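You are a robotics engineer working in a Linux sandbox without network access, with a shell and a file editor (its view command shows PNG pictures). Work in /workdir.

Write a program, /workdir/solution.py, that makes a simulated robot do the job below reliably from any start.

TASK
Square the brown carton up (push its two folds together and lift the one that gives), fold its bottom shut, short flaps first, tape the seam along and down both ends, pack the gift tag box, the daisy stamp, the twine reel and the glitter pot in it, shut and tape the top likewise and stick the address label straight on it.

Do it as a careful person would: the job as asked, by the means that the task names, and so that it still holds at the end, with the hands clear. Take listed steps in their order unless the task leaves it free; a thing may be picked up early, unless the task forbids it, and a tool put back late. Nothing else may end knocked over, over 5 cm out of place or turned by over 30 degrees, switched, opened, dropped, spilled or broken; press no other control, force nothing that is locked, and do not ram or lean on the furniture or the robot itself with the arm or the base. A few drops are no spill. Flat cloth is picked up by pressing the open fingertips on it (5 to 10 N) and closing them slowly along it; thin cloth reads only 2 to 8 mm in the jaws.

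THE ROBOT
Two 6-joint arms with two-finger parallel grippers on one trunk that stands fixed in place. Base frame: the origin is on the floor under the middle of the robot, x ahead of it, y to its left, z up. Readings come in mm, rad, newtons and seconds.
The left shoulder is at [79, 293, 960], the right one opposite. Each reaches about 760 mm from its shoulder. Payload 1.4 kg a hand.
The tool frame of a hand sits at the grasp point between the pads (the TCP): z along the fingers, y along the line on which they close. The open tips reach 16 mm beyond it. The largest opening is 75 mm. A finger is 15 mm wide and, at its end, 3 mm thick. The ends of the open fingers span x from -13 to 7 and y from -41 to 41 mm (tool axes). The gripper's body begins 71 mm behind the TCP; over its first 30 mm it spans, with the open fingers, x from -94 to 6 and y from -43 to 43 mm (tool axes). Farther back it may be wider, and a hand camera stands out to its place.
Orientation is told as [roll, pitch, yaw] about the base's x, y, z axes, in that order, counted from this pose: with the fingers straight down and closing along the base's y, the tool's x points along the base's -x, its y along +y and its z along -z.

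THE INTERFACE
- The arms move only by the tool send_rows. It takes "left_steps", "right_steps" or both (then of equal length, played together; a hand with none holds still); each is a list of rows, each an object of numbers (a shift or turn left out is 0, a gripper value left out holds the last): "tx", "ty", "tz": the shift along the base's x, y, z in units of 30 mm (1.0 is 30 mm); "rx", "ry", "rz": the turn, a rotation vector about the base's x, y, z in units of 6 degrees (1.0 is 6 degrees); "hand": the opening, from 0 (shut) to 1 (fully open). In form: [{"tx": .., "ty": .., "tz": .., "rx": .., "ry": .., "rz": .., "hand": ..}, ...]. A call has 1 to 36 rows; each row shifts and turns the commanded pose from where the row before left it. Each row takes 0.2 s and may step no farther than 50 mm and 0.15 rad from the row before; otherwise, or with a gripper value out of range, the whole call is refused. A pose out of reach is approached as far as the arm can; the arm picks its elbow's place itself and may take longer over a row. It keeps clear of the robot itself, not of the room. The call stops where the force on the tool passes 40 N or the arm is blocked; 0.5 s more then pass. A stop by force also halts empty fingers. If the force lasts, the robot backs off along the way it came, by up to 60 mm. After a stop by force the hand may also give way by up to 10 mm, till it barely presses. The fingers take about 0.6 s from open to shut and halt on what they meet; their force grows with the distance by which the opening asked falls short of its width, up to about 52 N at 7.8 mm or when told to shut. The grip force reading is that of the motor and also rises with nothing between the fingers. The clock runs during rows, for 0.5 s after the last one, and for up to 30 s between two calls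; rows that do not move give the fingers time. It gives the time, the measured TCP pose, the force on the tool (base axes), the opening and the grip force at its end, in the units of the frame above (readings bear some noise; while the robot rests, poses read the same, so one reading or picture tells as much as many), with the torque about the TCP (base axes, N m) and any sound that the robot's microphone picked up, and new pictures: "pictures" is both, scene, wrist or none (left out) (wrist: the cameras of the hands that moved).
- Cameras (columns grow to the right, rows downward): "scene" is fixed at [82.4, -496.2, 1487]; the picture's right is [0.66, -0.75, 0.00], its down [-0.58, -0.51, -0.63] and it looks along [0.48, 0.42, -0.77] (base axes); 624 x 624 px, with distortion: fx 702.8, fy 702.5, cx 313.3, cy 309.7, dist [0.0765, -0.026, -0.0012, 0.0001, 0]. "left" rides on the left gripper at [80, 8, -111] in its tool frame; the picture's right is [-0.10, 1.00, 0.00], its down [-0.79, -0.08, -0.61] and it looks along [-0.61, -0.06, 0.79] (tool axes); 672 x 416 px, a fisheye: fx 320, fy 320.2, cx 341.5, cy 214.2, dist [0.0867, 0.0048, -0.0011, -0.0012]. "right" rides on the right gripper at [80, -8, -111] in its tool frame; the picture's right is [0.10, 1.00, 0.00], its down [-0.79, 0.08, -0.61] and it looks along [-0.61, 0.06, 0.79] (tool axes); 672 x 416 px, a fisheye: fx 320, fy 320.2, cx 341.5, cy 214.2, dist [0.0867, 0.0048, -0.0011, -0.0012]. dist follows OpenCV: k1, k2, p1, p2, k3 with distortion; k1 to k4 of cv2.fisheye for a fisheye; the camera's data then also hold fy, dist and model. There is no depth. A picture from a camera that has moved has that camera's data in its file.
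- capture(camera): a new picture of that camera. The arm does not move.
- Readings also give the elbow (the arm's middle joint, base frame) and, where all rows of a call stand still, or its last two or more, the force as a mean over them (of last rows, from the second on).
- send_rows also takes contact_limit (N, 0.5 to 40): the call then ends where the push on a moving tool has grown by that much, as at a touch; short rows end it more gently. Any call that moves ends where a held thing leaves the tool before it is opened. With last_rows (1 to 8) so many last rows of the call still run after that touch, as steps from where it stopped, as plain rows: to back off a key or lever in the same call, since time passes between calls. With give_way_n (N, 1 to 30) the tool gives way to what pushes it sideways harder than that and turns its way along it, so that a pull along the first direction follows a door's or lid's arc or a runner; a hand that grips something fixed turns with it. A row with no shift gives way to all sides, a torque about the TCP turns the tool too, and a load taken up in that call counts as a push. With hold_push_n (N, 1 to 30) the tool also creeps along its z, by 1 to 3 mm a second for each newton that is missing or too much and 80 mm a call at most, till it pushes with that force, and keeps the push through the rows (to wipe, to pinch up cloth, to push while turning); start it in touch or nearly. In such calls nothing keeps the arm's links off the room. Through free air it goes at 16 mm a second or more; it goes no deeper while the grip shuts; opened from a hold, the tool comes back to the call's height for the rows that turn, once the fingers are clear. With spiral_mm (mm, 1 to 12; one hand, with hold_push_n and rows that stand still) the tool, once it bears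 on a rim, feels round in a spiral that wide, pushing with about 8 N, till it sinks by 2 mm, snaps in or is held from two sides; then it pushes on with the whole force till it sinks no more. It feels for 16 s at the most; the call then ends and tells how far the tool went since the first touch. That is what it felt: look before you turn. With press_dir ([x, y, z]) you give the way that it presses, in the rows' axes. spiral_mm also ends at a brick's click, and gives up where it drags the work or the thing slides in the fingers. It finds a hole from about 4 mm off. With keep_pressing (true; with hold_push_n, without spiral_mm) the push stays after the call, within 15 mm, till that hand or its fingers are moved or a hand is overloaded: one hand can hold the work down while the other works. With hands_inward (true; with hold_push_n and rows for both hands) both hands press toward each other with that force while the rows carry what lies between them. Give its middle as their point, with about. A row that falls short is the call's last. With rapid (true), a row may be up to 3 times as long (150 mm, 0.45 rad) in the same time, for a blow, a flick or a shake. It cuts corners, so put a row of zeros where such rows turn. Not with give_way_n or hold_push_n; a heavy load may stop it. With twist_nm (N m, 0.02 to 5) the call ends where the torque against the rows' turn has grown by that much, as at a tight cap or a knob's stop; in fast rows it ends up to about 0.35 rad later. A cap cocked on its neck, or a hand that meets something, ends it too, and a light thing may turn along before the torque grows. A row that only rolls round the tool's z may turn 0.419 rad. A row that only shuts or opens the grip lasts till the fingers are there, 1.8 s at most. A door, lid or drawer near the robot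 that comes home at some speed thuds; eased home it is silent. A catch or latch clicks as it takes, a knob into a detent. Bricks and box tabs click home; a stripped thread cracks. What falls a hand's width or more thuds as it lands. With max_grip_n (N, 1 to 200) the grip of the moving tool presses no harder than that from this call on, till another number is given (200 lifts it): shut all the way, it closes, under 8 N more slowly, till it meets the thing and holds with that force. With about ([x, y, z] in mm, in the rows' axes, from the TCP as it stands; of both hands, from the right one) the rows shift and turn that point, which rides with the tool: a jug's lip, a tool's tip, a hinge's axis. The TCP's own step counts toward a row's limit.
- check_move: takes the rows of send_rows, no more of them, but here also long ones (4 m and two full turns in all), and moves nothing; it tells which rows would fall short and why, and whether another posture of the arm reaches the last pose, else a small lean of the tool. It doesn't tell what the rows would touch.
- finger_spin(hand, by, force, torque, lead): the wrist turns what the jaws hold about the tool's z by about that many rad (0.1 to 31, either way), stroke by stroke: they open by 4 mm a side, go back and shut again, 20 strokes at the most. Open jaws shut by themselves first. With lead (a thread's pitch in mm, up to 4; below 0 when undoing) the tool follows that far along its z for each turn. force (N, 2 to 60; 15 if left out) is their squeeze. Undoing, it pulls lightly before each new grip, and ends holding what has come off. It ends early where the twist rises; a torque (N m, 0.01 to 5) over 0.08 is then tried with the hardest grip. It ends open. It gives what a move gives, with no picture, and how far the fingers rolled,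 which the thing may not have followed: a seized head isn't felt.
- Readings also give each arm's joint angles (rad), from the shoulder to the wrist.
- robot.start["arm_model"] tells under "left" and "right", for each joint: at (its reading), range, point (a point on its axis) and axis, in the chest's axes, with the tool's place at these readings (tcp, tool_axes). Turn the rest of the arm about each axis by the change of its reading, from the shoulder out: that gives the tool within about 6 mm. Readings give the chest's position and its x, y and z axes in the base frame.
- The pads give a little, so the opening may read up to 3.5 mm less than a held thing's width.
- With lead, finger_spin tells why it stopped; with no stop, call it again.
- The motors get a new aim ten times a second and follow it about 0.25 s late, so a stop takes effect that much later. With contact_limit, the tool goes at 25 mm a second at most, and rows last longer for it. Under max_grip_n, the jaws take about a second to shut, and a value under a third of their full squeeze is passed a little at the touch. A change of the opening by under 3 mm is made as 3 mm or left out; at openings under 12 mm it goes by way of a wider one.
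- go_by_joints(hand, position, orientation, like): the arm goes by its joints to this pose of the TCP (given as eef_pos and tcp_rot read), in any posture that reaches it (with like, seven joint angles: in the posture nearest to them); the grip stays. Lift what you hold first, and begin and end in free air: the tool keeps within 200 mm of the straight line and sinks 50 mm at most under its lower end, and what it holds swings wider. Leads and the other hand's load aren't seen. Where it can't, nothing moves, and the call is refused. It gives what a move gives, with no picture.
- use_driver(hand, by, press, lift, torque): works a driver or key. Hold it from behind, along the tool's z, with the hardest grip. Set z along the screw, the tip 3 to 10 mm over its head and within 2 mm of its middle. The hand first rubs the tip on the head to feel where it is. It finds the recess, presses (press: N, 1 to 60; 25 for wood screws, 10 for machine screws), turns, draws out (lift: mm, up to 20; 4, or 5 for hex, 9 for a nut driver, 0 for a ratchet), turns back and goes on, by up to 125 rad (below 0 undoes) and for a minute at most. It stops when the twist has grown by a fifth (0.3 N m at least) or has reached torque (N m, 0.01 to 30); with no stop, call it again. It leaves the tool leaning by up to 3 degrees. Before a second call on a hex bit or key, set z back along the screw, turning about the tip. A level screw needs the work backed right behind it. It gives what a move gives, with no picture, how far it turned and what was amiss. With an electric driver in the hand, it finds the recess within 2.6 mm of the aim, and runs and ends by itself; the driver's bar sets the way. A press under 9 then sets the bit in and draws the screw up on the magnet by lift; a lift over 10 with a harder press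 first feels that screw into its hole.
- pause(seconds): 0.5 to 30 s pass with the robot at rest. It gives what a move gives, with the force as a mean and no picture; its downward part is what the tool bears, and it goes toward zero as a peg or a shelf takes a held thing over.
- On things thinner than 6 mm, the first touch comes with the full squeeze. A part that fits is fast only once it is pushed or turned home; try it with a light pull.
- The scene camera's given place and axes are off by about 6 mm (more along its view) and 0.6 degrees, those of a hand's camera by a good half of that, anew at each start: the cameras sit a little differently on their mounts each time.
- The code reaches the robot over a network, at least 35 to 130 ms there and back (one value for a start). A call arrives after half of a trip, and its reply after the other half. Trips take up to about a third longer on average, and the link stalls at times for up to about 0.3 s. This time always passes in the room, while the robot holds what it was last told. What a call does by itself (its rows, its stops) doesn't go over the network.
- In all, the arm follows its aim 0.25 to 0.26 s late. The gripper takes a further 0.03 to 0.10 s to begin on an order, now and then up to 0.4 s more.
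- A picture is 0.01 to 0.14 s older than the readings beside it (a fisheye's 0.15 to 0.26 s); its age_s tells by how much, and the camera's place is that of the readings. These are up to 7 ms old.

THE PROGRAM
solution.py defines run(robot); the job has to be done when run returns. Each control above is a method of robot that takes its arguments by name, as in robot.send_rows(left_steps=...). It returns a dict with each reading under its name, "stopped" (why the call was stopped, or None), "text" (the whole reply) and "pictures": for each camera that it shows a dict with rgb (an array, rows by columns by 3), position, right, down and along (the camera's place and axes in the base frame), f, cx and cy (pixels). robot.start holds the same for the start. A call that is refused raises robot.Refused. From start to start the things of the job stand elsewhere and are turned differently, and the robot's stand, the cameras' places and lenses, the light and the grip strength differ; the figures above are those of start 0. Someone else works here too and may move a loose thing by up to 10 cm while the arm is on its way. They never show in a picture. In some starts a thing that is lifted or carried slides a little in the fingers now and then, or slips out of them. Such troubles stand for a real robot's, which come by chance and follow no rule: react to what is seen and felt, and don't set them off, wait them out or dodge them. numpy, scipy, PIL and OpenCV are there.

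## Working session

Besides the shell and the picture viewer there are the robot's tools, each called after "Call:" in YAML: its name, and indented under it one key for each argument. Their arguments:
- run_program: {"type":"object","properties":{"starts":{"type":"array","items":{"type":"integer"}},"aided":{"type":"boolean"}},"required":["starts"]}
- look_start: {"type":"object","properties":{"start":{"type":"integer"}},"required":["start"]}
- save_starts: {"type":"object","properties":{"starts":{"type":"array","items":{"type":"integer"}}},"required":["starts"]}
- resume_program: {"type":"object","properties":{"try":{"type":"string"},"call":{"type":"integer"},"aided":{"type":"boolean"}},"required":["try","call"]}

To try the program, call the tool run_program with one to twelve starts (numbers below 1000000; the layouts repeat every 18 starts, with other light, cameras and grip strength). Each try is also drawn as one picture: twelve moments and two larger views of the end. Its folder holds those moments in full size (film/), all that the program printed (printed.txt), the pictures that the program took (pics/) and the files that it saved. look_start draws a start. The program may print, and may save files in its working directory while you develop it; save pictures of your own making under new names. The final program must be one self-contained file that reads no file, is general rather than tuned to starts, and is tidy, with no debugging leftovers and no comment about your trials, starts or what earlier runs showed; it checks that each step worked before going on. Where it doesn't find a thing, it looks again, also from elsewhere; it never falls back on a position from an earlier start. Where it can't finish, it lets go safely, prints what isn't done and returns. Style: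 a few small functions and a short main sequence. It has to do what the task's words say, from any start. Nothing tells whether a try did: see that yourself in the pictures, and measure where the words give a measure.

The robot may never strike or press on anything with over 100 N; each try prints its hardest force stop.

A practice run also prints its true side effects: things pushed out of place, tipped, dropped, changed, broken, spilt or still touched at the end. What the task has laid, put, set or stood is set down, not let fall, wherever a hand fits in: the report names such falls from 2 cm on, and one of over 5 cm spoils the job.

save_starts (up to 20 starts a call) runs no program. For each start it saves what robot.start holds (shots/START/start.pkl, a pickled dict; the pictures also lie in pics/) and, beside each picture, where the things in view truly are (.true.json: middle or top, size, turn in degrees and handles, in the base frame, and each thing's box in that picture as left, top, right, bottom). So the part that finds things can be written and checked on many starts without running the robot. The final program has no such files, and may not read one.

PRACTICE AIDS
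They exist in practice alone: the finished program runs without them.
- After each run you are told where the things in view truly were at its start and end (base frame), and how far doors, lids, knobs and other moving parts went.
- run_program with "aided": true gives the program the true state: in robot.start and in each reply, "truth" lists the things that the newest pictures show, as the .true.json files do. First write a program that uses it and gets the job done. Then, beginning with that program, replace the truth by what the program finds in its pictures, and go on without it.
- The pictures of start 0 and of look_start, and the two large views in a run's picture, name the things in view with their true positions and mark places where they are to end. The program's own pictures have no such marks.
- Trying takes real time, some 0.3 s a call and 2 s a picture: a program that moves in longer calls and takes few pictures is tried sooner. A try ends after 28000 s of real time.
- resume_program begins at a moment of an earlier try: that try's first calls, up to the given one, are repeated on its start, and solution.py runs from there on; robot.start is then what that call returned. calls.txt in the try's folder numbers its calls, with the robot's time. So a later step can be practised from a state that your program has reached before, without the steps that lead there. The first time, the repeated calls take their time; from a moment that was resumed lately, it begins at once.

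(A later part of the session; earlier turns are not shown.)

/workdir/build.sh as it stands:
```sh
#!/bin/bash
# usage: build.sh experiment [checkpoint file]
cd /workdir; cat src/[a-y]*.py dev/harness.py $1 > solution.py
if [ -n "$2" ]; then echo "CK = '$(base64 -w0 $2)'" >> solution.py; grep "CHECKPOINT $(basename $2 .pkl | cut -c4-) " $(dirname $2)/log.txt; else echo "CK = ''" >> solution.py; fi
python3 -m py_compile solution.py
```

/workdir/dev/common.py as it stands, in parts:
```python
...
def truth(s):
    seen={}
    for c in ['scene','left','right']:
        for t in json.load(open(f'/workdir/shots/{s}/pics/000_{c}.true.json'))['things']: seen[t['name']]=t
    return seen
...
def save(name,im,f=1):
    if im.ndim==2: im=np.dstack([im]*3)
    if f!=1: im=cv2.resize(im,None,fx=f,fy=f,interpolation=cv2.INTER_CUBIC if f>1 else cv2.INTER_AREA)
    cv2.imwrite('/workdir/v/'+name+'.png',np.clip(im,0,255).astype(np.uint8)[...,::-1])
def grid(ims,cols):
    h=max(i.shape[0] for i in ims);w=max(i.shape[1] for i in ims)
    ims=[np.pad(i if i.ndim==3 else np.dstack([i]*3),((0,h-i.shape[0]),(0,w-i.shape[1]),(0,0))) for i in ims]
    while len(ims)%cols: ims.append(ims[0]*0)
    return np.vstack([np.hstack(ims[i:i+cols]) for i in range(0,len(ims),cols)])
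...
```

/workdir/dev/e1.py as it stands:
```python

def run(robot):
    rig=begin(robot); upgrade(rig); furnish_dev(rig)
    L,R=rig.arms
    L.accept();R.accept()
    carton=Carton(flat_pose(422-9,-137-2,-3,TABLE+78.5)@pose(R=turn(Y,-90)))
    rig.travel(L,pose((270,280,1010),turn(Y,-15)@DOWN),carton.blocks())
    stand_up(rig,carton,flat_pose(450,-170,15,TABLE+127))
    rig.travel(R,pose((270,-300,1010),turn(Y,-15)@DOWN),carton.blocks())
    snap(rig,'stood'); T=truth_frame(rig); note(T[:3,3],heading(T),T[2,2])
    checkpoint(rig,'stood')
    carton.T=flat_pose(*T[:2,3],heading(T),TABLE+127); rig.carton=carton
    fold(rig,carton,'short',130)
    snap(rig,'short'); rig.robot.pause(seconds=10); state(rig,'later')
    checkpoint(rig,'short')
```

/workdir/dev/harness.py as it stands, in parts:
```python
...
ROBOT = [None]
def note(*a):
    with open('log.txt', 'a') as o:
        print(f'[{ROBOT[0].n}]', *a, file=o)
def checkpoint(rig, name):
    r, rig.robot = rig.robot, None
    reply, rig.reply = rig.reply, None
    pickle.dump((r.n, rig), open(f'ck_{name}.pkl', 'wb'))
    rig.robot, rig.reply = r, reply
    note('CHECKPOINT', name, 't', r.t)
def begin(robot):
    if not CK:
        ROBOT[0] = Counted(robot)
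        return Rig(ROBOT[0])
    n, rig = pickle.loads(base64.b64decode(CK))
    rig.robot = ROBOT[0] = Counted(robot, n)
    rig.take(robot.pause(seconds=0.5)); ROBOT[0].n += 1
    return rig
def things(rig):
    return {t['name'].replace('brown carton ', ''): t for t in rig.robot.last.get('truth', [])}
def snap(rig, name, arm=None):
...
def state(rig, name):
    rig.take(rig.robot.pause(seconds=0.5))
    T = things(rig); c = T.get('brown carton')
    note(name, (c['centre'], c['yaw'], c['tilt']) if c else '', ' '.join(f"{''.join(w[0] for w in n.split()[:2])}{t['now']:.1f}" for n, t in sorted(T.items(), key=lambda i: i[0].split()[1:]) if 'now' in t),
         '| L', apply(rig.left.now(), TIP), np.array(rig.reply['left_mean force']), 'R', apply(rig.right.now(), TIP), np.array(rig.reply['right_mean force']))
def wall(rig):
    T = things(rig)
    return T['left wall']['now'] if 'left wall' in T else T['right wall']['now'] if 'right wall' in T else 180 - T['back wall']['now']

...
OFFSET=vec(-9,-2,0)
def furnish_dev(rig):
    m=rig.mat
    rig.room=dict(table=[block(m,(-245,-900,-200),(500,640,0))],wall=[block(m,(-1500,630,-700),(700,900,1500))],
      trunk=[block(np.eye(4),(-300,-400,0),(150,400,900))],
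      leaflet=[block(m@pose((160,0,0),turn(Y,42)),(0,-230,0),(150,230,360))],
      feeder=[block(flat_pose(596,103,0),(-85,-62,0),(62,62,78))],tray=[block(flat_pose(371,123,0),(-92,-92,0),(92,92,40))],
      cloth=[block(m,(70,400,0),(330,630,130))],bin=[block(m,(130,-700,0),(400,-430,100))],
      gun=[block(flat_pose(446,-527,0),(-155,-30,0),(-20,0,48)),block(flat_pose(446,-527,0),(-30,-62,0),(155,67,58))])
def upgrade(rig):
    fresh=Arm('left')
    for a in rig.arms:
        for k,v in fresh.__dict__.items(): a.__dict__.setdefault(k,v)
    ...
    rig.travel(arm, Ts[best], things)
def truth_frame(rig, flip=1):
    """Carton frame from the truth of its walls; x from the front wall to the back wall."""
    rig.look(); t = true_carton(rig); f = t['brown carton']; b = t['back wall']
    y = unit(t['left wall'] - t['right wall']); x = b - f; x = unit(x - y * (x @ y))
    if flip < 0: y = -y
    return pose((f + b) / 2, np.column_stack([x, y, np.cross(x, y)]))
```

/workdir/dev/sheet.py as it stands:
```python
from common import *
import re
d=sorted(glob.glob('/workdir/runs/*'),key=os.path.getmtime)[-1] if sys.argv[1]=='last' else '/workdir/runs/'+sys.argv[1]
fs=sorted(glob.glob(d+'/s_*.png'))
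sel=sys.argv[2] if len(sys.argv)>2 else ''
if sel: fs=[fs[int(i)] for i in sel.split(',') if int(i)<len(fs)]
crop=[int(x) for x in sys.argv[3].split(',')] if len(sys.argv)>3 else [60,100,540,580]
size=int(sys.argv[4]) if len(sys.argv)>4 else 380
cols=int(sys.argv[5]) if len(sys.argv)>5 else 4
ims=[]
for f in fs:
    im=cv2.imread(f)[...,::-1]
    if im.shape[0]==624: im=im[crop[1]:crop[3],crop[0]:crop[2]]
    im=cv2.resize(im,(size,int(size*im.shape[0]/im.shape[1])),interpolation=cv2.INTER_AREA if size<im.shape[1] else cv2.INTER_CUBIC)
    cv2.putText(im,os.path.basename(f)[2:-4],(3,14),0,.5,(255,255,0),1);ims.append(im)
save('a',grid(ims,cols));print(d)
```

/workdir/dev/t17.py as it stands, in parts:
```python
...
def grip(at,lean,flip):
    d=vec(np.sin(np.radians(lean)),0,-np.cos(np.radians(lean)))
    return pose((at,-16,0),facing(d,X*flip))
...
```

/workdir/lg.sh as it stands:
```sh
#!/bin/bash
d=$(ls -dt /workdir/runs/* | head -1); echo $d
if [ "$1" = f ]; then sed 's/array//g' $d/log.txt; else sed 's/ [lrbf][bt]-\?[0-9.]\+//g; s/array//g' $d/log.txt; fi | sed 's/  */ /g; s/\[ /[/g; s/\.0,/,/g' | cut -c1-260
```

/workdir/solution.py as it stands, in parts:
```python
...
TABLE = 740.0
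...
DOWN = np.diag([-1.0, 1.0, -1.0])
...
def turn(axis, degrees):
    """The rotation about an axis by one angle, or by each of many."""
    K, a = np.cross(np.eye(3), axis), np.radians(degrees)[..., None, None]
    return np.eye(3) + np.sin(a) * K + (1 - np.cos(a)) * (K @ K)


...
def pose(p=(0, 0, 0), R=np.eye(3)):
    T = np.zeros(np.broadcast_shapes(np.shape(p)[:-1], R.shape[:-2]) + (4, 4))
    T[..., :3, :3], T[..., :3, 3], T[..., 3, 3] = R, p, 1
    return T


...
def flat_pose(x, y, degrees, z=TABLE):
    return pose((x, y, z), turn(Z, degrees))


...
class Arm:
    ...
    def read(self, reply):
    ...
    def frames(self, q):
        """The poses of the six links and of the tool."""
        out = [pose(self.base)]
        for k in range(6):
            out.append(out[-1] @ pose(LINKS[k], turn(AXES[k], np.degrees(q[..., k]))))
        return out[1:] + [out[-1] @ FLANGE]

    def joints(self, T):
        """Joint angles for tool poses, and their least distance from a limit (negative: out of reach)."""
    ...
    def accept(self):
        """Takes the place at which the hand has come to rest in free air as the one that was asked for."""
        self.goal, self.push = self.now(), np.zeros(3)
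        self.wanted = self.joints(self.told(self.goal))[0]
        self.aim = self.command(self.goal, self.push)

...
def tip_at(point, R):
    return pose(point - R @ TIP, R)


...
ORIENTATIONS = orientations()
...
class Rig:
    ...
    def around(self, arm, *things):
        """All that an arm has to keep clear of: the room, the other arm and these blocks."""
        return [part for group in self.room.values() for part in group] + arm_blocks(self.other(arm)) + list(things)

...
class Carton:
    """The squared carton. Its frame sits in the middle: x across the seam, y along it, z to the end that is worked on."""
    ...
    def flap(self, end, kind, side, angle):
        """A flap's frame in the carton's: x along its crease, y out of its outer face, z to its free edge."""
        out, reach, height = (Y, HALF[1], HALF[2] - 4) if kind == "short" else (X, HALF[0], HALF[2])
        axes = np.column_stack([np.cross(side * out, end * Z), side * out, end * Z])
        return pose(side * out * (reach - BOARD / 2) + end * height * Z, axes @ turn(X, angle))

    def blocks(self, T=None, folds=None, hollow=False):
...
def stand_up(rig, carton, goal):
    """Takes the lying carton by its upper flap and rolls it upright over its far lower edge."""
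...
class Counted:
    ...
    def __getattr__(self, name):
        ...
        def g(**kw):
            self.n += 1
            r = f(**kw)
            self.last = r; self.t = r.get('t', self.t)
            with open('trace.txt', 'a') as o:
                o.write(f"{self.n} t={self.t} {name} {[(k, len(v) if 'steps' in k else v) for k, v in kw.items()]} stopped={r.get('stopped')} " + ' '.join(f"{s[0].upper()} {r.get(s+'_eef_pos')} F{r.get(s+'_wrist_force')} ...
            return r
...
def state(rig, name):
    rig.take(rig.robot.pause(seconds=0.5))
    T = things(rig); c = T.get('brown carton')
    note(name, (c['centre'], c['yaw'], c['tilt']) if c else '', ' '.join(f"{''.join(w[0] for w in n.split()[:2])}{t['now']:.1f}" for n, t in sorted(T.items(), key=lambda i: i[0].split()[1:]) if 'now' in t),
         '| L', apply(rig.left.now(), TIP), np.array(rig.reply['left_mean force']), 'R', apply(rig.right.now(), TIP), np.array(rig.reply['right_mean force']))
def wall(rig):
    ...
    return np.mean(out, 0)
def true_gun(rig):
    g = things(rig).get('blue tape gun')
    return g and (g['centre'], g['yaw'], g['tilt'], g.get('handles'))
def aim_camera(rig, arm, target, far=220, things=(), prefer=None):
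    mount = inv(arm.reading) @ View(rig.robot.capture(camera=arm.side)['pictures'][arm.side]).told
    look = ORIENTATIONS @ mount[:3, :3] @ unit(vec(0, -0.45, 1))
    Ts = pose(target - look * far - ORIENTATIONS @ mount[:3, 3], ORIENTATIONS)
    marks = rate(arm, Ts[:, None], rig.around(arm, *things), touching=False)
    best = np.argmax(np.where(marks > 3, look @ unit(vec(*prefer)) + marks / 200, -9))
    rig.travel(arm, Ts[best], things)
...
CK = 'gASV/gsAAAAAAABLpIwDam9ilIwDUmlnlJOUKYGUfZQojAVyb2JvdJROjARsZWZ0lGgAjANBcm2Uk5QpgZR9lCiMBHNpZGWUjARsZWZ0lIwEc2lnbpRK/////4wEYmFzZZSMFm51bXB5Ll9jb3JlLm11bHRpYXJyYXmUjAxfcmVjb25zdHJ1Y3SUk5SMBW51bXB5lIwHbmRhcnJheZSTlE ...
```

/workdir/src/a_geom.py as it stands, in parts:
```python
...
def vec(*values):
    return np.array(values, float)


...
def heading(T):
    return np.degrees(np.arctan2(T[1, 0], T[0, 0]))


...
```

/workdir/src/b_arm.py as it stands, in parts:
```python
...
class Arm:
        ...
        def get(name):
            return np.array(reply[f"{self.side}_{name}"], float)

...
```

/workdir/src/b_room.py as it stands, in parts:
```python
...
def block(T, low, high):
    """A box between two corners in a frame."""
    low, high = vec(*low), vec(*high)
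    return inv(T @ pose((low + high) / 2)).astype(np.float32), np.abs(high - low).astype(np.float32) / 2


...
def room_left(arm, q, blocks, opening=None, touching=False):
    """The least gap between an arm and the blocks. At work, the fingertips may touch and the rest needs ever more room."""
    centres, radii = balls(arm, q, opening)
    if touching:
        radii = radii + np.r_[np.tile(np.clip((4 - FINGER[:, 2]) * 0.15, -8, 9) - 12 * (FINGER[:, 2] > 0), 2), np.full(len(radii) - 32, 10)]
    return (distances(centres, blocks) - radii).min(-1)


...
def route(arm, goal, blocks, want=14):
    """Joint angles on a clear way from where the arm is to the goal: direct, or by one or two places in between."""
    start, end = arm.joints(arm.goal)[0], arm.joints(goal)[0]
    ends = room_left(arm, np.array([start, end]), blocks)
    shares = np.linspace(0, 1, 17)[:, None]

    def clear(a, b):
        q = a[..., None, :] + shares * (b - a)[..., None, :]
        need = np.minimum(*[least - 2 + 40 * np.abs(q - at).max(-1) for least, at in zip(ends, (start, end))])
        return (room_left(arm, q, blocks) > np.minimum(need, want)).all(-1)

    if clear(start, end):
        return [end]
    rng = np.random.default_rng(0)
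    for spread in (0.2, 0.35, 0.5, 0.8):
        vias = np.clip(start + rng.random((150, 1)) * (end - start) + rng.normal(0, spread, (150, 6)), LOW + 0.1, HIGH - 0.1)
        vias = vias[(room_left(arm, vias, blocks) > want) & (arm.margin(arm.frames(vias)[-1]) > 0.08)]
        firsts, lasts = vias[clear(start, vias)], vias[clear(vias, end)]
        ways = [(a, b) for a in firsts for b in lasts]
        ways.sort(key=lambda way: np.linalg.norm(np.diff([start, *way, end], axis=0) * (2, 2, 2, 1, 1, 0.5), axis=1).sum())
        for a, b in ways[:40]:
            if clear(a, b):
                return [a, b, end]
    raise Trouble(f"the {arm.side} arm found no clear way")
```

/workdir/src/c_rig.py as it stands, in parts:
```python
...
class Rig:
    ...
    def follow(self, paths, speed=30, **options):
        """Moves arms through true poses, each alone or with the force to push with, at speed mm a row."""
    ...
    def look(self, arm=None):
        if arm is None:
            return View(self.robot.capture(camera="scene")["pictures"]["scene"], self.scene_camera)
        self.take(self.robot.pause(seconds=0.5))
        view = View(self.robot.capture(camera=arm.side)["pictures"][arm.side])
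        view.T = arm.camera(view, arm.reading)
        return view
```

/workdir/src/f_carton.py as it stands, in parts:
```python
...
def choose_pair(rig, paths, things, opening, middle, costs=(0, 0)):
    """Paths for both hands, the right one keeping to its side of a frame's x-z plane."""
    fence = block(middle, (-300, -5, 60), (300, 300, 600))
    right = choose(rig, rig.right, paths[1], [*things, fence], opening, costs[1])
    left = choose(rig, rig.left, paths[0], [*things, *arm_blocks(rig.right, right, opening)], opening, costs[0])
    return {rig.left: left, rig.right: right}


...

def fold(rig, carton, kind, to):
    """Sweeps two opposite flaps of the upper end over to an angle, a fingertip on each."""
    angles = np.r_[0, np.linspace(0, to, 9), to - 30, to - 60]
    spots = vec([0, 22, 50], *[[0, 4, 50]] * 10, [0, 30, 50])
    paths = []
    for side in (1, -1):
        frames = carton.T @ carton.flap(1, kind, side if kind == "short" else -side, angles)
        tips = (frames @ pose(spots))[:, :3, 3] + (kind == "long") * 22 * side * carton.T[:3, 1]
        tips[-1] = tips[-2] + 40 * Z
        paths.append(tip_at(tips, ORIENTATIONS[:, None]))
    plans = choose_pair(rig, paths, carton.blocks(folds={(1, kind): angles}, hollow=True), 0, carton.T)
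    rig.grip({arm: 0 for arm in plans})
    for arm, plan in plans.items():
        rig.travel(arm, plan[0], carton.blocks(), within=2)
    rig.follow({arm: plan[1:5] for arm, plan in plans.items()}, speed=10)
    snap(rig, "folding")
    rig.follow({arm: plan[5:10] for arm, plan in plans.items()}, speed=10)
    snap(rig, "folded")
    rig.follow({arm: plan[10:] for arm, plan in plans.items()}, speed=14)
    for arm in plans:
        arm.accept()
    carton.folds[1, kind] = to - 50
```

Call:
resume_program:
  try: "runs/014_start16"
  call: 164
  aided: true

```text
start 16: the program crashed; ended at 248 s after 5 calls; force stops 0; side effects: none; picture: runs/025_start16/film.png
truly, at the start (base frame, mm): brown carton middle [425.0, -140.0, 742.0], turned -90.0 degrees; gift tag box middle [422.0, 160.0, 758.0], turned -90.0 degrees; brown carton inside top [380.0, -140.0, 818.0], turned -90.0 degrees; daisy stamp middle [338.0, 83.0, 756.0], turned -90.0 degrees; twine reel middle [338.0, 167.0, 761.0], turned -90.0 degrees; glitter pot middle [422.0, 75.0, 761.0], turned -90.0 degrees; address label middle [579.0, 105.0, 815.0], turned -90.0 degrees; brown carton left bottom flap middle [340.0, -110.0, 748.0], turned to 0.0 degrees (shut 90.0, open 0.0); brown carton front bottom flap middle [336.0, -140.0, 742.0], turned to 0.0 degrees (shut 90.0, open 0.0); picking tray middle [380.0, 125.0, 746.0], turned -90.0 degrees; brown carton left wall middle [425.0, -110.0, 748.0], turned to 2.0 degrees (shut 90.0, open 0.0); brown carton back bottom flap middle [336.0, -290.0, 751.0], turned to 0.0 degrees (shut 90.0, open 0.0); brown carton left top flap middle [510.0, -110.0, 748.0], turned to 0.0 degrees (shut 90.0, open 0.0); brown carton back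 wall middle [425.0, -290.0, 751.0], turned to 178.0 degrees (shut 90.0, open 0.0); brown carton front top flap middle [514.0, -140.0, 742.0], turned to 0.0 degrees (shut 90.0, open 0.0); brown carton right bottom flap middle [340.0, -320.0, 744.0], turned to -0.0 degrees (shut 90.0, open 0.0)
truly, at the end (base frame, mm): brown carton middle [422.0, -128.0, 742.0], turned -93.0 degrees; gift tag box middle [422.0, 160.0, 758.0], turned -90.0 degrees; daisy stamp middle [338.0, 83.0, 756.0], turned -90.0 degrees; twine reel middle [338.0, 167.0, 761.0], turned -90.0 degrees; glitter pot middle [422.0, 75.0, 761.0], turned -90.0 degrees; address label middle [579.0, 105.0, 815.0], turned -90.0 degrees; picking tray middle [380.0, 125.0, 746.0], turned -90.0 degrees; brown carton left bottom flap middle [343.0, -23.0, 819.0], turned to 0.0 degrees (shut 90.0, open 0.0); brown carton left wall middle [428.0, -27.0, 819.0], turned to 85.2 degrees (shut 90.0, open 0.0); brown carton left top flap middle [512.0, -32.0, 819.0], turned to 0.9 degrees (shut 90.0, open 0.0); brown carton back bottom flap middle [333.0, -136.0, 895.0], turned to 0.0 degrees (shut 90.0, open 0.0); label feeder middle [605.0, 105.0, 777.0], turned -90.0 degrees
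truly, parts that move: brown carton left bottom flap turns from 90 (shut) to 0 (open) degrees: 0 at the start, 0 to 0 on the way, 0 at the end; brown carton front bottom flap turns from 90 (shut) to 0 (open) degrees: 0 at the start, 0 to 0.2 on the way, 0.2 at the end; brown carton left wall turns from 90 (shut) to 0 (open) degrees: 2 at the start, 2 to 85.2 on the way, 85.2 at the end; brown carton back bottom flap turns from 90 (shut) to 0 (open) degrees: 0 at the start, 0 to 0 on the way, 0 at the end; brown carton left top flap turns from 90 (shut) to 0 (open) degrees: 0 at the start, 0 to 0.9 on the way, 0.9 at the end; brown carton back wall turns from 90 (shut) to 0 (open) degrees: 178 at the start, 94.8 to 178 on the way, 94.8 at the end; brown carton front top flap turns from 90 (shut) to 0 (open) degrees: 0 at the start, 0 to 0 on the way, 0 at the end; brown carton right bottom flap turns from 90 (shut) to 0 (open) degrees: -0 at the start, -0 to -0 on the way, -0 at the end
Traceback (most recent call last):
  File "solution.py", line 956, in run
    stand_up(rig,carton,flat_pose(450,-170,15,TABLE+127))
    ~~~~~~~~^^^^^^^^^^^^^^^^^^^^^^^^^^^^^^^^^^^^^^^^^^^^^
  File "solution.py", line 769, in stand_up
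    rig.travel(arm, plan[0], carton.blocks(), within=2)
    ~~~~~~~~~~^^^^^^^^^^^^^^^^^^^^^^^^^^^^^^^^^^^^^^^^^
  File "solution.py", line 457, in travel
    raise Trouble(f"the {arm.side} arm was stopped on its way: {stopped}")
job.Trouble: the right arm was stopped on its way: stopped in row 9 (right hand): the arm was blocked (forearm on the robot's body); the commanded pose is now the measured one
```

```bash
cd /workdir; ./lg.sh f; cd dev; python3 sheet.py last "" 60,60,560,560 380 4
```

```text
/workdir/runs/025_start16
[166] choose right 49 of 486 mark 6.6 along [90.5 -4.7 -42.3] cam [-5.2 -99.9 0. ]Traceback (most recent call last):
  File "/workdir/dev/sheet.py", line 16, in <module>
    save('a',grid(ims,cols));print(d)
             ~~~~^^^^^^^^^^
  File "/workdir/dev/common.py", line 23, in grid
    h=max(i.shape[0] for i in ims);w=max(i.shape[1] for i in ims)
ValueError: max() iterable argument is empty
```

View /workdir/v/a.png

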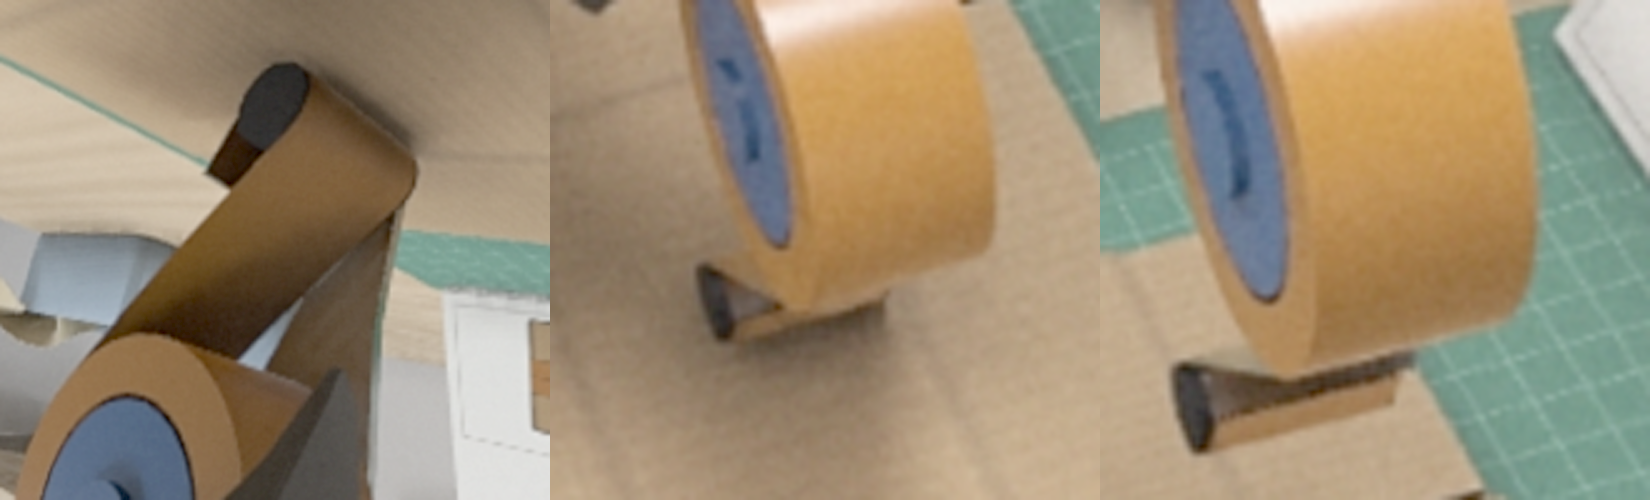

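```bash
cd /workdir; tail -3 runs/025_start16/trace.txt | cut -c1-400; ls runs/025_start16/film; python3 - <<'E'
import sys; sys.path.insert(0,'dev')
from common import *
fs=sorted(glob.glob('runs/025_start16/film/*'))
save('a',grid([cv2.resize(cv2.imread(f)[...,::-1],None,fx=1,fy=1) for f in fs[-3:]],3),0.8)
E
```

```text
167 t=237.0 send_rows [('right_steps', 3)] stopped=None R [422.6, -363.0, 858.6] F[0.8, -0.4, 1.2] w75.1 
168 t=245.5 send_rows [('right_steps', 36)] stopped=None R [304.1, 79.3, 1533.6] F[2.7, 2.6, 3.9] w75.1 
169 t=247.8 send_rows [('right_steps', 36)] stopped=stopped in row 9 (right hand): the arm was blocked (forearm on the robot's body); the commanded pose is now the measured one R [102.8, 186.0, 1439.9] F[0.4, 0.5, 0.0] w75.1 right hand out of reach, approached as far as the arm can: row 8 (row 8: the arm would meet the robot's body; short by 23.0 mm and 0.052 rad) | the right forearm leant on some
00_231s.png
01_231s.png
02_231s.png
03_231s.png
04_231s.png
05_231s.png
06_245s.png
07_245s.png
08_245s.png
09_245s.png
10_248s.png
11_248s.png
```

View /workdir/v/a.png

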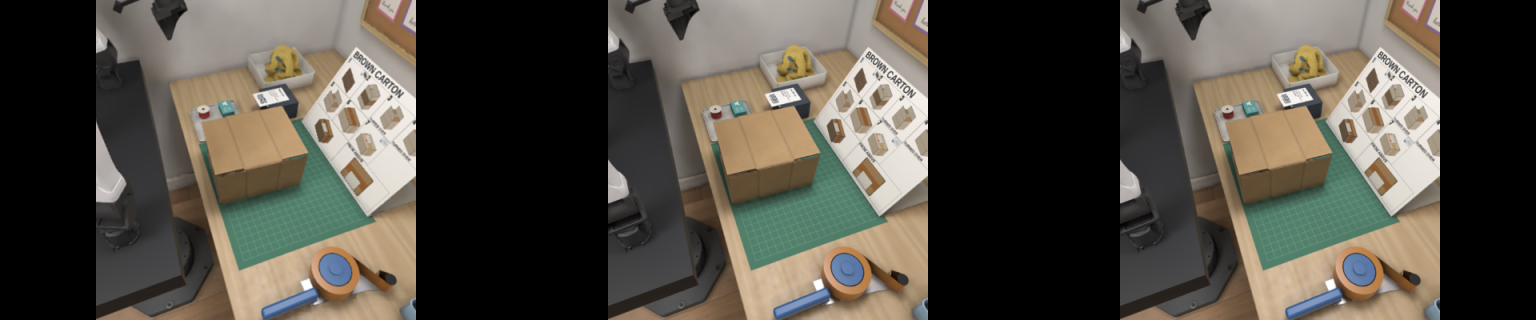

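```bash
cd /workdir; python3 - <<'E'
s=open('src/b_room.py').read()
a=s.index('    rng = np.random.default_rng(0)');b=s.index('        firsts, lasts =')
s=s[:a]+'''    rng = np.random.default_rng(0)
    for spread in (0.1, 0.2, 0.3, 0.45, 0.6):
        hands = arm.frames(start + rng.choice((0, 0, 0.2, 0.5, 0.8, 1, 1), (240, 1)) * (end - start))[-1]
        lifts = rng.normal(0, 100 * spread, (240, 3)) + rng.random((240, 1)) * (120 + 300 * spread) * Z
        turns = Rotation.from_rotvec(rng.normal(0, spread, (240, 3))).as_matrix()
        vias, margin = arm.joints(pose(lifts) @ hands @ pose(-60 * rng.random((240, 1)) * Z, turns))
        vias = vias[margin > 0.08]
        vias = vias[room_left(arm, vias, blocks) > want * (1 - spread)]
'''+s[b:]
s=s.replace('ways[:40]','ways[:80]').replace('np.minimum(need, want)','np.minimum(need, want * (1 - spread))').replace("    shares = np.linspace(0, 1, 17)[:, None]\n","    shares, spread = np.linspace(0, 1, 17)[:, None], 0\n")
open('src/b_room.py','w').write(s)
s=open('dev/harness.py').read()
s=s.replace("trunk=[block(np.eye(4),(-300,-400,0),(150,400,900))]","trunk=[block(np.eye(4),(-300,-400,0),(150,400,900)),block(np.eye(4),(-900,-900,1380),(1200,900,1900))]")
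open('dev/harness.py','w').write(s)
E
cat > dev/t18.py <<'E'
from common import *
import time
src=open('/workdir/solution.py').read()
g={'__name__':'m'};exec(src,g);globals().update(g)
class Fake:
    n=0
ROBOT[0]=Fake()
n,rig=pickle.loads(base64.b64decode(CK)); upgrade(rig); furnish_dev(rig)
L,R=rig.arms;L.accept();R.accept()
carton=Carton(flat_pose(422-9,-137-2,-3,TABLE+78.5)@pose(R=turn(Y,-90)))
def travel(arm,goal,things=(),**k):
    t=time.time(); w=route(arm,goal,rig.around(arm,*things)); print(time.time()-t,[arm.frames(q)[-1][:3,3] for q in w],np.degrees(w[-1]),room_left(arm,np.array(w),rig.around(arm,*things))); arm.goal=goal
    if arm is R: sys.exit()
rig.travel=travel; rig.grip=lambda o,**k:[setattr(a,'opening',v) for a,v in o.items()]
rig.travel(L,pose((270,280,1010),turn(Y,-15)@DOWN),carton.blocks())
stand_up(rig,carton,flat_pose(450,-170,15,TABLE+127))
E
./build.sh dev/e1.py runs/014_start16/ck_square.pkl; cd dev; python3 t18.py; rm -f log.txt
```

```text
[164] CHECKPOINT square t 231.0
0.003164052963256836 [array([ 270.,  280., 1010.])] [ -5.5 -17.1  21.4  70.7   1.4  -5.3] [77.4]
0.7853951454162598 [array([ 378.4, -272.8,  951.1]), array([ 262.5, -140.3,  936.5]), array([ 282.7, -132.2,  919.3])] [ 71.3  -2.5  58.7   3.6 -60.7 -33.7] [39.4 45.1 14.4]
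```

Call:
resume_program:
  try: "runs/014_start16"
  call: 164
  aided: true

```text
start 16: the program crashed; ended at 266 s after 17 calls; force stops 0; side effects: none; picture: runs/026_start16/film.png
truly, at the start (base frame, mm): brown carton middle [425.0, -140.0, 742.0], turned -90.0 degrees; gift tag box middle [422.0, 160.0, 758.0], turned -90.0 degrees; brown carton inside top [380.0, -140.0, 818.0], turned -90.0 degrees; daisy stamp middle [338.0, 83.0, 756.0], turned -90.0 degrees; twine reel middle [338.0, 167.0, 761.0], turned -90.0 degrees; glitter pot middle [422.0, 75.0, 761.0], turned -90.0 degrees; address label middle [579.0, 105.0, 815.0], turned -90.0 degrees; brown carton left bottom flap middle [340.0, -110.0, 748.0], turned to 0.0 degrees (shut 90.0, open 0.0); brown carton front bottom flap middle [336.0, -140.0, 742.0], turned to 0.0 degrees (shut 90.0, open 0.0); picking tray middle [380.0, 125.0, 746.0], turned -90.0 degrees; brown carton left wall middle [425.0, -110.0, 748.0], turned to 2.0 degrees (shut 90.0, open 0.0); brown carton back bottom flap middle [336.0, -290.0, 751.0], turned to 0.0 degrees (shut 90.0, open 0.0); brown carton left top flap middle [510.0, -110.0, 748.0], turned to 0.0 degrees (shut 90.0, open 0.0); brown carton back wall middle [425.0, -290.0, 751.0], turned to 178.0 degrees (shut 90.0, open 0.0); brown carton front top flap middle [514.0, -140.0, 742.0], turned to 0.0 degrees (shut 90.0, open 0.0); brown carton right bottom flap middle [340.0, -320.0, 744.0], turned to -0.0 degrees (shut 90.0, open 0.0)
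truly, at the end (base frame, mm): brown carton middle [376.0, -164.0, 866.0], turned -77.0 degrees; gift tag box middle [422.0, 160.0, 758.0], turned -90.0 degrees; brown carton inside top [450.0, -146.0, 911.0], turned -77.0 degrees; daisy stamp middle [338.0, 83.0, 756.0], turned -90.0 degrees; twine reel middle [338.0, 167.0, 761.0], turned -90.0 degrees; glitter pot middle [422.0, 75.0, 761.0], turned -90.0 degrees; address label middle [579.0, 105.0, 815.0], turned -90.0 degrees; brown carton front bottom flap middle [376.0, -164.0, 955.0], turned to 0.2 degrees (shut 90.0, open 0.0); brown carton right bottom flap middle [476.0, -264.0, 951.0], turned to -0.6 degrees (shut 90.0, open 0.0); brown carton right wall middle [476.0, -263.0, 866.0], turned to 80.1 degrees (shut 90.0, open 0.0); brown carton front top flap middle [376.0, -163.0, 778.0], turned to 1.3 degrees (shut 90.0, open 0.0); brown carton back bottom flap middle [526.0, -155.0, 955.0], turned to 4.8 degrees (shut 90.0, open 0.0); brown carton left bottom flap middle [429.0, -55.0, 951.0], turned to 0.0 degrees (shut 90.0, open 0.0); brown carton right top flap middle [476.0, -263.0, 782.0], turned to -0.0 degrees (shut 90.0, open 0.0); brown carton left wall middle [429.0, -55.0, 866.0], turned to 80.1 degrees (shut 90.0, open 0.0); picking tray middle [380.0, 125.0, 746.0], turned -90.0 degrees
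truly, parts that move: brown carton left bottom flap turns from 90 (shut) to 0 (open) degrees: 0 at the start, 0 to 0 on the way, 0 at the end; brown carton front bottom flap turns from 90 (shut) to 0 (open) degrees: 0 at the start, 0 to 0.2 on the way, 0.2 at the end; brown carton left wall turns from 90 (shut) to 0 (open) degrees: 2 at the start, 2 to 85.2 on the way, 80.1 at the end; brown carton back bottom flap turns from 90 (shut) to 0 (open) degrees: 0 at the start, -18.8 to 18.3 on the way, 4.8 at the end; brown carton left top flap turns from 90 (shut) to 0 (open) degrees: 0 at the start, 0 to 0.9 on the way, 0.9 at the end; brown carton back wall turns from 90 (shut) to 0 (open) degrees: 178 at the start, 94.8 to 178 on the way, 99.9 at the end; brown carton front top flap turns from 90 (shut) to 0 (open) degrees: 0 at the start, 0 to 1.3 on the way, 1.3 at the end; brown carton right bottom flap turns from 90 (shut) to 0 (open) degrees: -0 at the start, -0.6 to -0 on the way, -0.6 at the end
Traceback (most recent call last):
  File "solution.py", line 962, in run
    snap(rig,'stood'); T=truth_frame(rig); note(T[:3,3],heading(T),T[2,2])
                         ~~~~~~~~~~~^^^^^
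  File "solution.py", line 949, in truth_frame
    rig.look(); t = true_carton(rig); f = t['brown carton']; b = t['back wall']
                                                                 ~^^^^^^^^^^^^^
KeyError: 'back wall'
```

```bash
cd /workdir; ./lg.sh f; cd dev; python3 sheet.py last "" 60,60,560,560 380 4
```

```text
/workdir/runs/026_start16
[166] choose right 49 of 486 mark 6.6 along [90.5 -4.7 -42.3] cam [-5.2 -99.9 0. ]
[171] pinched ([424, -124, 745.0], -95, 3) bb-19 rb-0 lb0 fb0 bt0 rt-0 lt1 bw98 rw82 lw82 | L [275.2 278.4 995. ] [2. -1.3 1.3] R [343.1 -136.2 910.1] [-0.8 -0.7 0.3]
[173] half ([321, -179, 822.0], -76, 41) bb-8 rb-0 lb0 fb0 bt0 rt-0 bw101 rw79 lw79 | L [275.2 278.4 995. ] [1.9 -1. 1. ] R [355.7 -193.5 990.9] [-3.7 -1.2 -3.3]
[175] up ([398, -159, 865.0], -76, 85) bb18 rb-0 lb0 fb0 bt0 rt-0 bw100 rw80 lw80 | L [274.8 278.4 994.4] [1.3 -0.9 1. ] R [524.8 -146.9 954.3] [-4.7 -2.9 2. ]
[180] stood ([376, -164, 866.0], -77, 90) fb0 rb-1 bb5 lb0 ft1 rt-0 rw80 lw80 | L [274.8 278.4 994.4] [1.1 -0.3 1. ] R [276.1 -299.2 1001.7] [-0.1 1.1 -0.5]
/workdir/runs/026_start16
```

View /workdir/v/a.png

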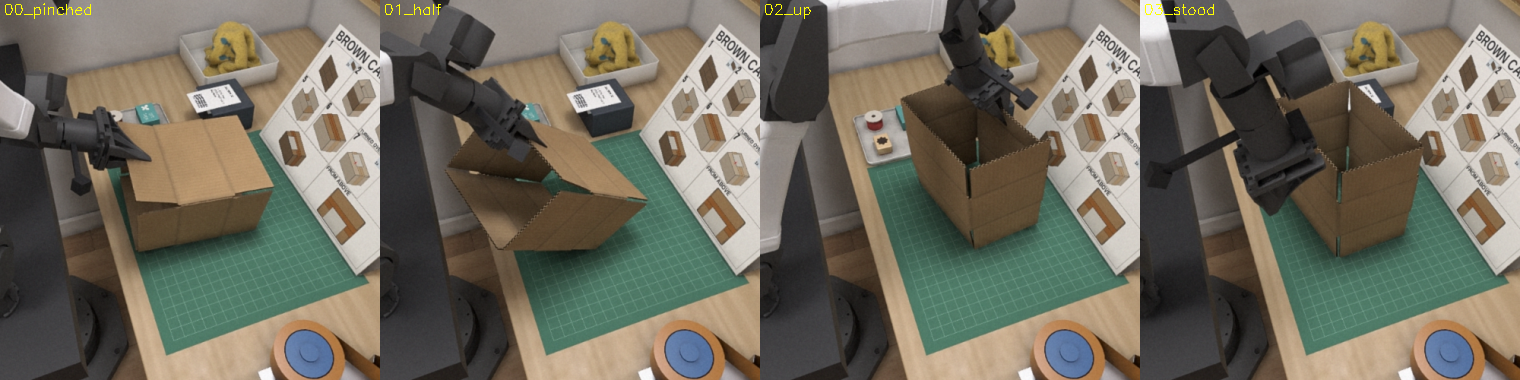

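```bash
cd /workdir; python3 - <<'E'
s=open('dev/harness.py').read()
a=s.index('def truth_frame')
s=s[:a]+'''def truth_frame(rig):
    """The standing carton's middle and mean heading from the truth."""
    rig.look(); T = things(rig); c = T['brown carton']; a = np.radians(wall(rig) if any('wall' in k for k in T) else 90)
    up = T.get('inside')
    F = flat_pose(*(vec(*c['centre']) + OFFSET)[:2], c['yaw'] + 90, c['centre'][2])
    return F @ pose((76.7 * np.sin(a), -76.7 * np.cos(a), 0), turn(Z, (np.degrees(a) - 90) / 2))
'''
open('dev/harness.py','w').write(s)
E
cat > dev/e1.py <<'E'

def run(robot):
    rig=begin(robot); furnish_dev(rig)
    L,R=rig.arms
    for a in rig.arms: a.aim=a.reading; a.accept()
    R.opening=0.5
    rig.robot.n=182
    T=truth_frame(rig); note(T[:3,3],heading(T),T[2,2])
    rig.carton=carton=Carton(flat_pose(*T[:2,3],heading(T),TABLE+127))
    checkpoint(rig,'stood')
    fold(rig,carton,'short',130)
    snap(rig,'short'); rig.robot.pause(seconds=10); state(rig,'later')
    checkpoint(rig,'short')
E
sed -i 's/    rig.robot.n=182/    pass/; s/rig=begin(robot); furnish_dev(rig)/rig=begin(robot); upgrade(rig); furnish_dev(rig); rig.robot.n=182/' dev/e1.py
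tail -2 runs/026_start16/calls.txt | cut -c1-100; ./build.sh dev/e1.py runs/014_start16/ck_square.pkl
```

```text
180 265.6 s capture
181 265.9 s capture
[164] CHECKPOINT square t 231.0
```

Call:
resume_program:
  try: "runs/026_start16"
  call: 181
  aided: true

```text
start 16: the program crashed; ended at 267 s after 2 calls; force stops 0; side effects: none; picture: runs/027_start16/film.png
truly, at the start (base frame, mm): brown carton middle [425.0, -140.0, 742.0], turned -90.0 degrees; gift tag box middle [422.0, 160.0, 758.0], turned -90.0 degrees; brown carton inside top [380.0, -140.0, 818.0], turned -90.0 degrees; daisy stamp middle [338.0, 83.0, 756.0], turned -90.0 degrees; twine reel middle [338.0, 167.0, 761.0], turned -90.0 degrees; glitter pot middle [422.0, 75.0, 761.0], turned -90.0 degrees; address label middle [579.0, 105.0, 815.0], turned -90.0 degrees; brown carton left bottom flap middle [340.0, -110.0, 748.0], turned to 0.0 degrees (shut 90.0, open 0.0); brown carton front bottom flap middle [336.0, -140.0, 742.0], turned to 0.0 degrees (shut 90.0, open 0.0); picking tray middle [380.0, 125.0, 746.0], turned -90.0 degrees; brown carton left wall middle [425.0, -110.0, 748.0], turned to 2.0 degrees (shut 90.0, open 0.0); brown carton back bottom flap middle [336.0, -290.0, 751.0], turned to 0.0 degrees (shut 90.0, open 0.0); brown carton left top flap middle [510.0, -110.0, 748.0], turned to 0.0 degrees (shut 90.0, open 0.0); brown carton back wall middle [425.0, -290.0, 751.0], turned to 178.0 degrees (shut 90.0, open 0.0); brown carton front top flap middle [514.0, -140.0, 742.0], turned to 0.0 degrees (shut 90.0, open 0.0); brown carton right bottom flap middle [340.0, -320.0, 744.0], turned to -0.0 degrees (shut 90.0, open 0.0)
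truly, at the end (base frame, mm): brown carton middle [376.0, -164.0, 866.0], turned -77.0 degrees; gift tag box middle [422.0, 160.0, 758.0], turned -90.0 degrees; brown carton inside top [450.0, -146.0, 911.0], turned -77.0 degrees; daisy stamp middle [338.0, 83.0, 756.0], turned -90.0 degrees; twine reel middle [338.0, 167.0, 761.0], turned -90.0 degrees; glitter pot middle [422.0, 75.0, 761.0], turned -90.0 degrees; address label middle [579.0, 105.0, 815.0], turned -90.0 degrees; brown carton front bottom flap middle [376.0, -164.0, 955.0], turned to 0.2 degrees (shut 90.0, open 0.0); brown carton right bottom flap middle [476.0, -264.0, 951.0], turned to -0.6 degrees (shut 90.0, open 0.0); brown carton right wall middle [476.0, -263.0, 866.0], turned to 80.1 degrees (shut 90.0, open 0.0); brown carton front top flap middle [376.0, -163.0, 778.0], turned to 1.3 degrees (shut 90.0, open 0.0); brown carton back bottom flap middle [526.0, -155.0, 955.0], turned to 4.8 degrees (shut 90.0, open 0.0); brown carton left bottom flap middle [429.0, -55.0, 951.0], turned to 0.0 degrees (shut 90.0, open 0.0); brown carton right top flap middle [476.0, -263.0, 782.0], turned to -0.0 degrees (shut 90.0, open 0.0); brown carton left wall middle [429.0, -55.0, 866.0], turned to 80.1 degrees (shut 90.0, open 0.0); picking tray middle [380.0, 125.0, 746.0], turned -90.0 degrees
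truly, parts that move: brown carton left bottom flap turns from 90 (shut) to 0 (open) degrees: 0 at the start, 0 to 0 on the way, 0 at the end; brown carton front bottom flap turns from 90 (shut) to 0 (open) degrees: 0 at the start, 0 to 0.2 on the way, 0.2 at the end; brown carton left wall turns from 90 (shut) to 0 (open) degrees: 2 at the start, 2 to 85.2 on the way, 80.1 at the end; brown carton back bottom flap turns from 90 (shut) to 0 (open) degrees: 0 at the start, -18.8 to 18.3 on the way, 4.8 at the end; brown carton left top flap turns from 90 (shut) to 0 (open) degrees: 0 at the start, 0 to 0.9 on the way, 0.9 at the end; brown carton back wall turns from 90 (shut) to 0 (open) degrees: 178 at the start, 94.8 to 178 on the way, 99.9 at the end; brown carton front top flap turns from 90 (shut) to 0 (open) degrees: 0 at the start, 0 to 1.3 on the way, 1.3 at the end; brown carton right bottom flap turns from 90 (shut) to 0 (open) degrees: -0 at the start, -0.6 to -0 on the way, -0.6 at the end
Traceback (most recent call last):
  File "solution.py", line 963, in run
    fold(rig,carton,'short',130)
    ~~~~^^^^^^^^^^^^^^^^^^^^^^^^
  File "solution.py", line 797, in fold
    plans = choose_pair(rig, paths, carton.blocks(folds={(1, kind): angles}, hollow=True), 0, carton.T)
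  File "solution.py", line 753, in choose_pair
    right = choose(rig, rig.right, paths[1], [*things, fence], opening, costs[1])
  File "solution.py", line 746, in choose
    raise Trouble(f"the {arm.side} hand cannot get at its work")
job.Trouble: the right hand cannot get at its work
```

```bash
cd /workdir; ./lg.sh f; cd dev; python3 sheet.py last "" 60,20,560,520 380 4
```

```text
/workdir/runs/027_start16
[183] [443.6 -161.9 866. ] 8.049999999999997 1.0
[183] CHECKPOINT stood t 0
[183] choose right 0 of 4296 mark -0.0 along [43.2 -83.4 -34.2] cam [-79.9 -53. 28.4]Traceback (most recent call last):
  File "/workdir/dev/sheet.py", line 16, in <module>
    save('a',grid(ims,cols));print(d)
             ~~~~^^^^^^^^^^
  File "/workdir/dev/common.py", line 23, in grid
    h=max(i.shape[0] for i in ims);w=max(i.shape[1] for i in ims)
ValueError: max() iterable argument is empty
```

```bash
cd /workdir; cat > dev/fake.py <<'E'
"""Runs solution.py against a kinematic stand-in."""
from common import *
import time
def build(path='/workdir/solution.py'):
    g={'__name__':'m'};exec(compile(open(path).read(),path,'exec'),g);return g
class Fake:
    Refused=RuntimeError
    def __init__(s,g,poses):
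        s.g=g;s.arms={k:g['Arm'](k) for k in poses};s.T=dict(poses);s.w={k:75. for k in poses};s.t=0;s.start=s.reply();s.bad=0
    def reply(s):
        g=s.g;r={'t':s.t,'stopped':None,'text':'','truth':[]}
        for k,a in s.arms.items():
            T=s.T[k];q=a.joints(T)[0]
            r[k+'_eef_pos']=T[:3,3];r[k+'_tcp_rot']=g['Rotation'].from_matrix(T[:3,:3]@g['DOWN'].T).as_euler('xyz')
            r[k+'_wrist_force']=r[k+'_mean force']=r[k+'_torque']=np.zeros(3);r[k+'_gripper_width']=s.w[k]
            r[k+'_joint angles']=[a.sign*q[0],q[1],0,q[2]+np.pi/2,q[3],np.pi/2-a.sign*q[4],a.sign*q[5]]
        return r
    def send_rows(s,**kw):
        g=s.g
        for k in s.T:
            worst=1
            for r in kw.get(k+'_steps',[]):
                d=30*np.array([r['tx'],r['ty'],r['tz']]);w=np.radians(6*np.array([r['rx'],r['ry'],r['rz']]))
                assert np.linalg.norm(d)<50 and np.linalg.norm(w)<0.15,('row too long',d,w)
                s.T[k]=g['pose'](s.T[k][:3,3]+d,g['Rotation'].from_rotvec(w).as_matrix()@s.T[k][:3,:3]);s.w[k]=75*r['hand']
                worst=min(worst,s.arms[k].margin(s.T[k]))
            if worst<0: s.bad+=1
        s.t+=0.5+0.2*max(len(v) for k,v in kw.items() if 'steps' in k)
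        return s.reply()
    def pause(s,seconds): s.t+=seconds; return s.reply()
def prepare(g,quiet=False):
    g['note']=(lambda *a:None) if quiet else lambda *a:print(*a)
    for n in ('snap','state','checkpoint','aim_camera'): g[n]=lambda *a,**k:None
    g['true_gun']=lambda rig:None
    np.set_printoptions(precision=1,suppress=True,linewidth=200)
if __name__=='__main__':
    g=build();prepare(g)
    n,rig=pickle.loads(g['base64'].b64decode(g['CK']))
    g['truth_frame']=lambda r:r.carton.T
    t=time.time();f=Fake(g,{a.side:a.reading for a in rig.arms});g['run'](f);print('robot time',f.t,'cpu',time.time()-t,'bad',f.bad)
E
cat > dev/t18.py <<'E'
from fake import *
g=build();prepare(g);globals().update(g)
n,rig=pickle.loads(base64.b64decode(CK));L,R=rig.arms;carton=rig.carton
kind,to,side='short',130,-1
angles = np.r_[0, np.linspace(0, to, 9), to - 30, to - 60]
spots = vec([0, 22, 50], *[[0, 4, 50]] * 10, [0, 30, 50])
frames = carton.T @ carton.flap(1, kind, side, angles)
tips = (frames @ pose(spots))[:, :3, 3]; tips[-1]=tips[-2]+40*Z
print(tips)
P=tip_at(tips,ORIENTATIONS[:,None]);q,m=R.joints(P);ok=m.min(1)>0.07
B=carton.blocks(folds={(1, kind): angles}, hollow=True)
gaps=room_left(R,q[ok],B,0,True);k=np.argsort(-gaps.min(1))[:4]
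for i in k: print(ORIENTATIONS[ok][i][:,2]*100,ORIENTATIONS[ok][i][:,0]*100,gaps[i])
E
./build.sh dev/e1.py runs/027_start16/ck_stood.pkl; cd dev; python3 t18.py
```

```text
[183] CHECKPOINT stood t 0
[[ 461.6 -289.3  964. ]
 [ 459.1 -271.5  964. ]
 [ 457.1 -257.5  963.1]
 [ 455.2 -244.3  958.3]
 [ 453.6 -232.9  950. ]
 [ 452.4 -224.4  938.8]
 [ 451.7 -219.2  925.6]
 [ 451.5 -217.9  911.4]
 [ 451.9 -220.6  897.5]
 [ 452.8 -227.1  884.9]
 [ 451.5 -218.1  909.3]
 [ 451.5 -218.1  949.3]]
[ 25.   43.3 -86.6] [-91.9 -17.7 -35.4] [16.8 -0.5  5.4 10.5 13.  13.3  9.8  2.7 -2.2 -2.5  2.1 25.3]
[ 25.   43.3 -86.6] [-80.8 -40.  -43.3] [13.  -2.7  3.5 10.9 13.5 13.3 12.6  7.7  0.2 -1.5  6.3 25.3]
[ 25.   43.3 -86.6] [-64.2 -59.5 -48.3] [ 9.8 -3.   1.1  8.3 14.1 13.4  9.1  3.9  3.4 -1.4  3.6 25.3]
[ 25.   43.3 -86.6] [-43.3 -75.  -50. ] [ 7.3 -3.3 -0.7  6.2 13.5 10.6  2.  -2.6 -2.6 -2.6 -2.6 19.1]
```

```bash
cd /workdir; python3 - <<'E'
s=open('src/f_carton.py').read()
a=s.index('def fold(')
s=s[:a]+'''def fold(rig, carton, kind, to):
    """Sweeps two opposite flaps of the upper end over to an angle, a fingertip on each."""
    angles = np.r_[0, np.linspace(0, to, 9), to - 25, to - 50]
    spots = vec([0, 22, 55], *[[0, 5, 55]] * 10, [0, 35, 55])
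    paths = []
    for side in (1, -1):
        frames = carton.T @ carton.flap(1, kind, side if kind == "short" else -side, angles)
        tips = (frames @ pose(spots))[:, :3, 3] + (kind == "long") * 22 * side * carton.T[:3, 1]
        paths.append(np.concatenate([tip_at(tips, turn(frames[0, :3, 0], share * angles) @ ORIENTATIONS[:, None]) for share in (0, 0.3)]))
    plans = choose_pair(rig, paths, carton.blocks(folds={(1, kind): angles + 8}, hollow=True), 0, carton.T)
    rig.grip({arm: 0 for arm in plans})
    for arm, plan in plans.items():
        rig.travel(arm, plan[0], carton.blocks(), within=2)
    for k in range(1, 12, 2):
        rig.follow({arm: plan[k:k + 2] for arm, plan in plans.items()}, speed=10)
        snap(rig, f"fold{angles[min(k + 1, 11)]:.0f}")
    for arm in plans:
        arm.accept()
    carton.folds[1, kind] = to - 50
'''
open('src/f_carton.py','w').write(s)
E
cat > dev/e1.py <<'E'

def run(robot):
    rig=begin(robot); carton=rig.carton
    L,R=rig.arms
    fold(rig,carton,'short',130)
    rig.robot.pause(seconds=10); state(rig,'later')
    checkpoint(rig,'short')
E
./build.sh dev/e1.py runs/027_start16/ck_stood.pkl; cd dev; python3 fake.py
```

```text
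[183] CHECKPOINT stood t 0
choose right 0 of 8592 mark -0.0 along [ 72.5 -24.9 -64.3] cam [28.2 95.8 -5.3]Traceback (most recent call last):
  File "/workdir/dev/fake.py", line 40, in <module>
    t=time.time();f=Fake(g,{a.side:a.reading for a in rig.arms});g['run'](f);print('robot time',f.t,'cpu',time.time()-t,'bad',f.bad)
                                                                 ~~~~~~~~^^^
  File "/workdir/solution.py", line 954, in run
    fold(rig,carton,'short',130)
    ~~~~^^^^^^^^^^^^^^^^^^^^^^^^
  File "/workdir/solution.py", line 796, in fold
    plans = choose_pair(rig, paths, carton.blocks(folds={(1, kind): angles + 8}, hollow=True), 0, carton.T)
  File "/workdir/solution.py", line 753, in choose_pair
    right = choose(rig, rig.right, paths[1], [*things, fence], opening, costs[1])
  File "/workdir/solution.py", line 746, in choose
    raise Trouble(f"the {arm.side} hand cannot get at its work")
job.Trouble: the right hand cannot get at its work
```

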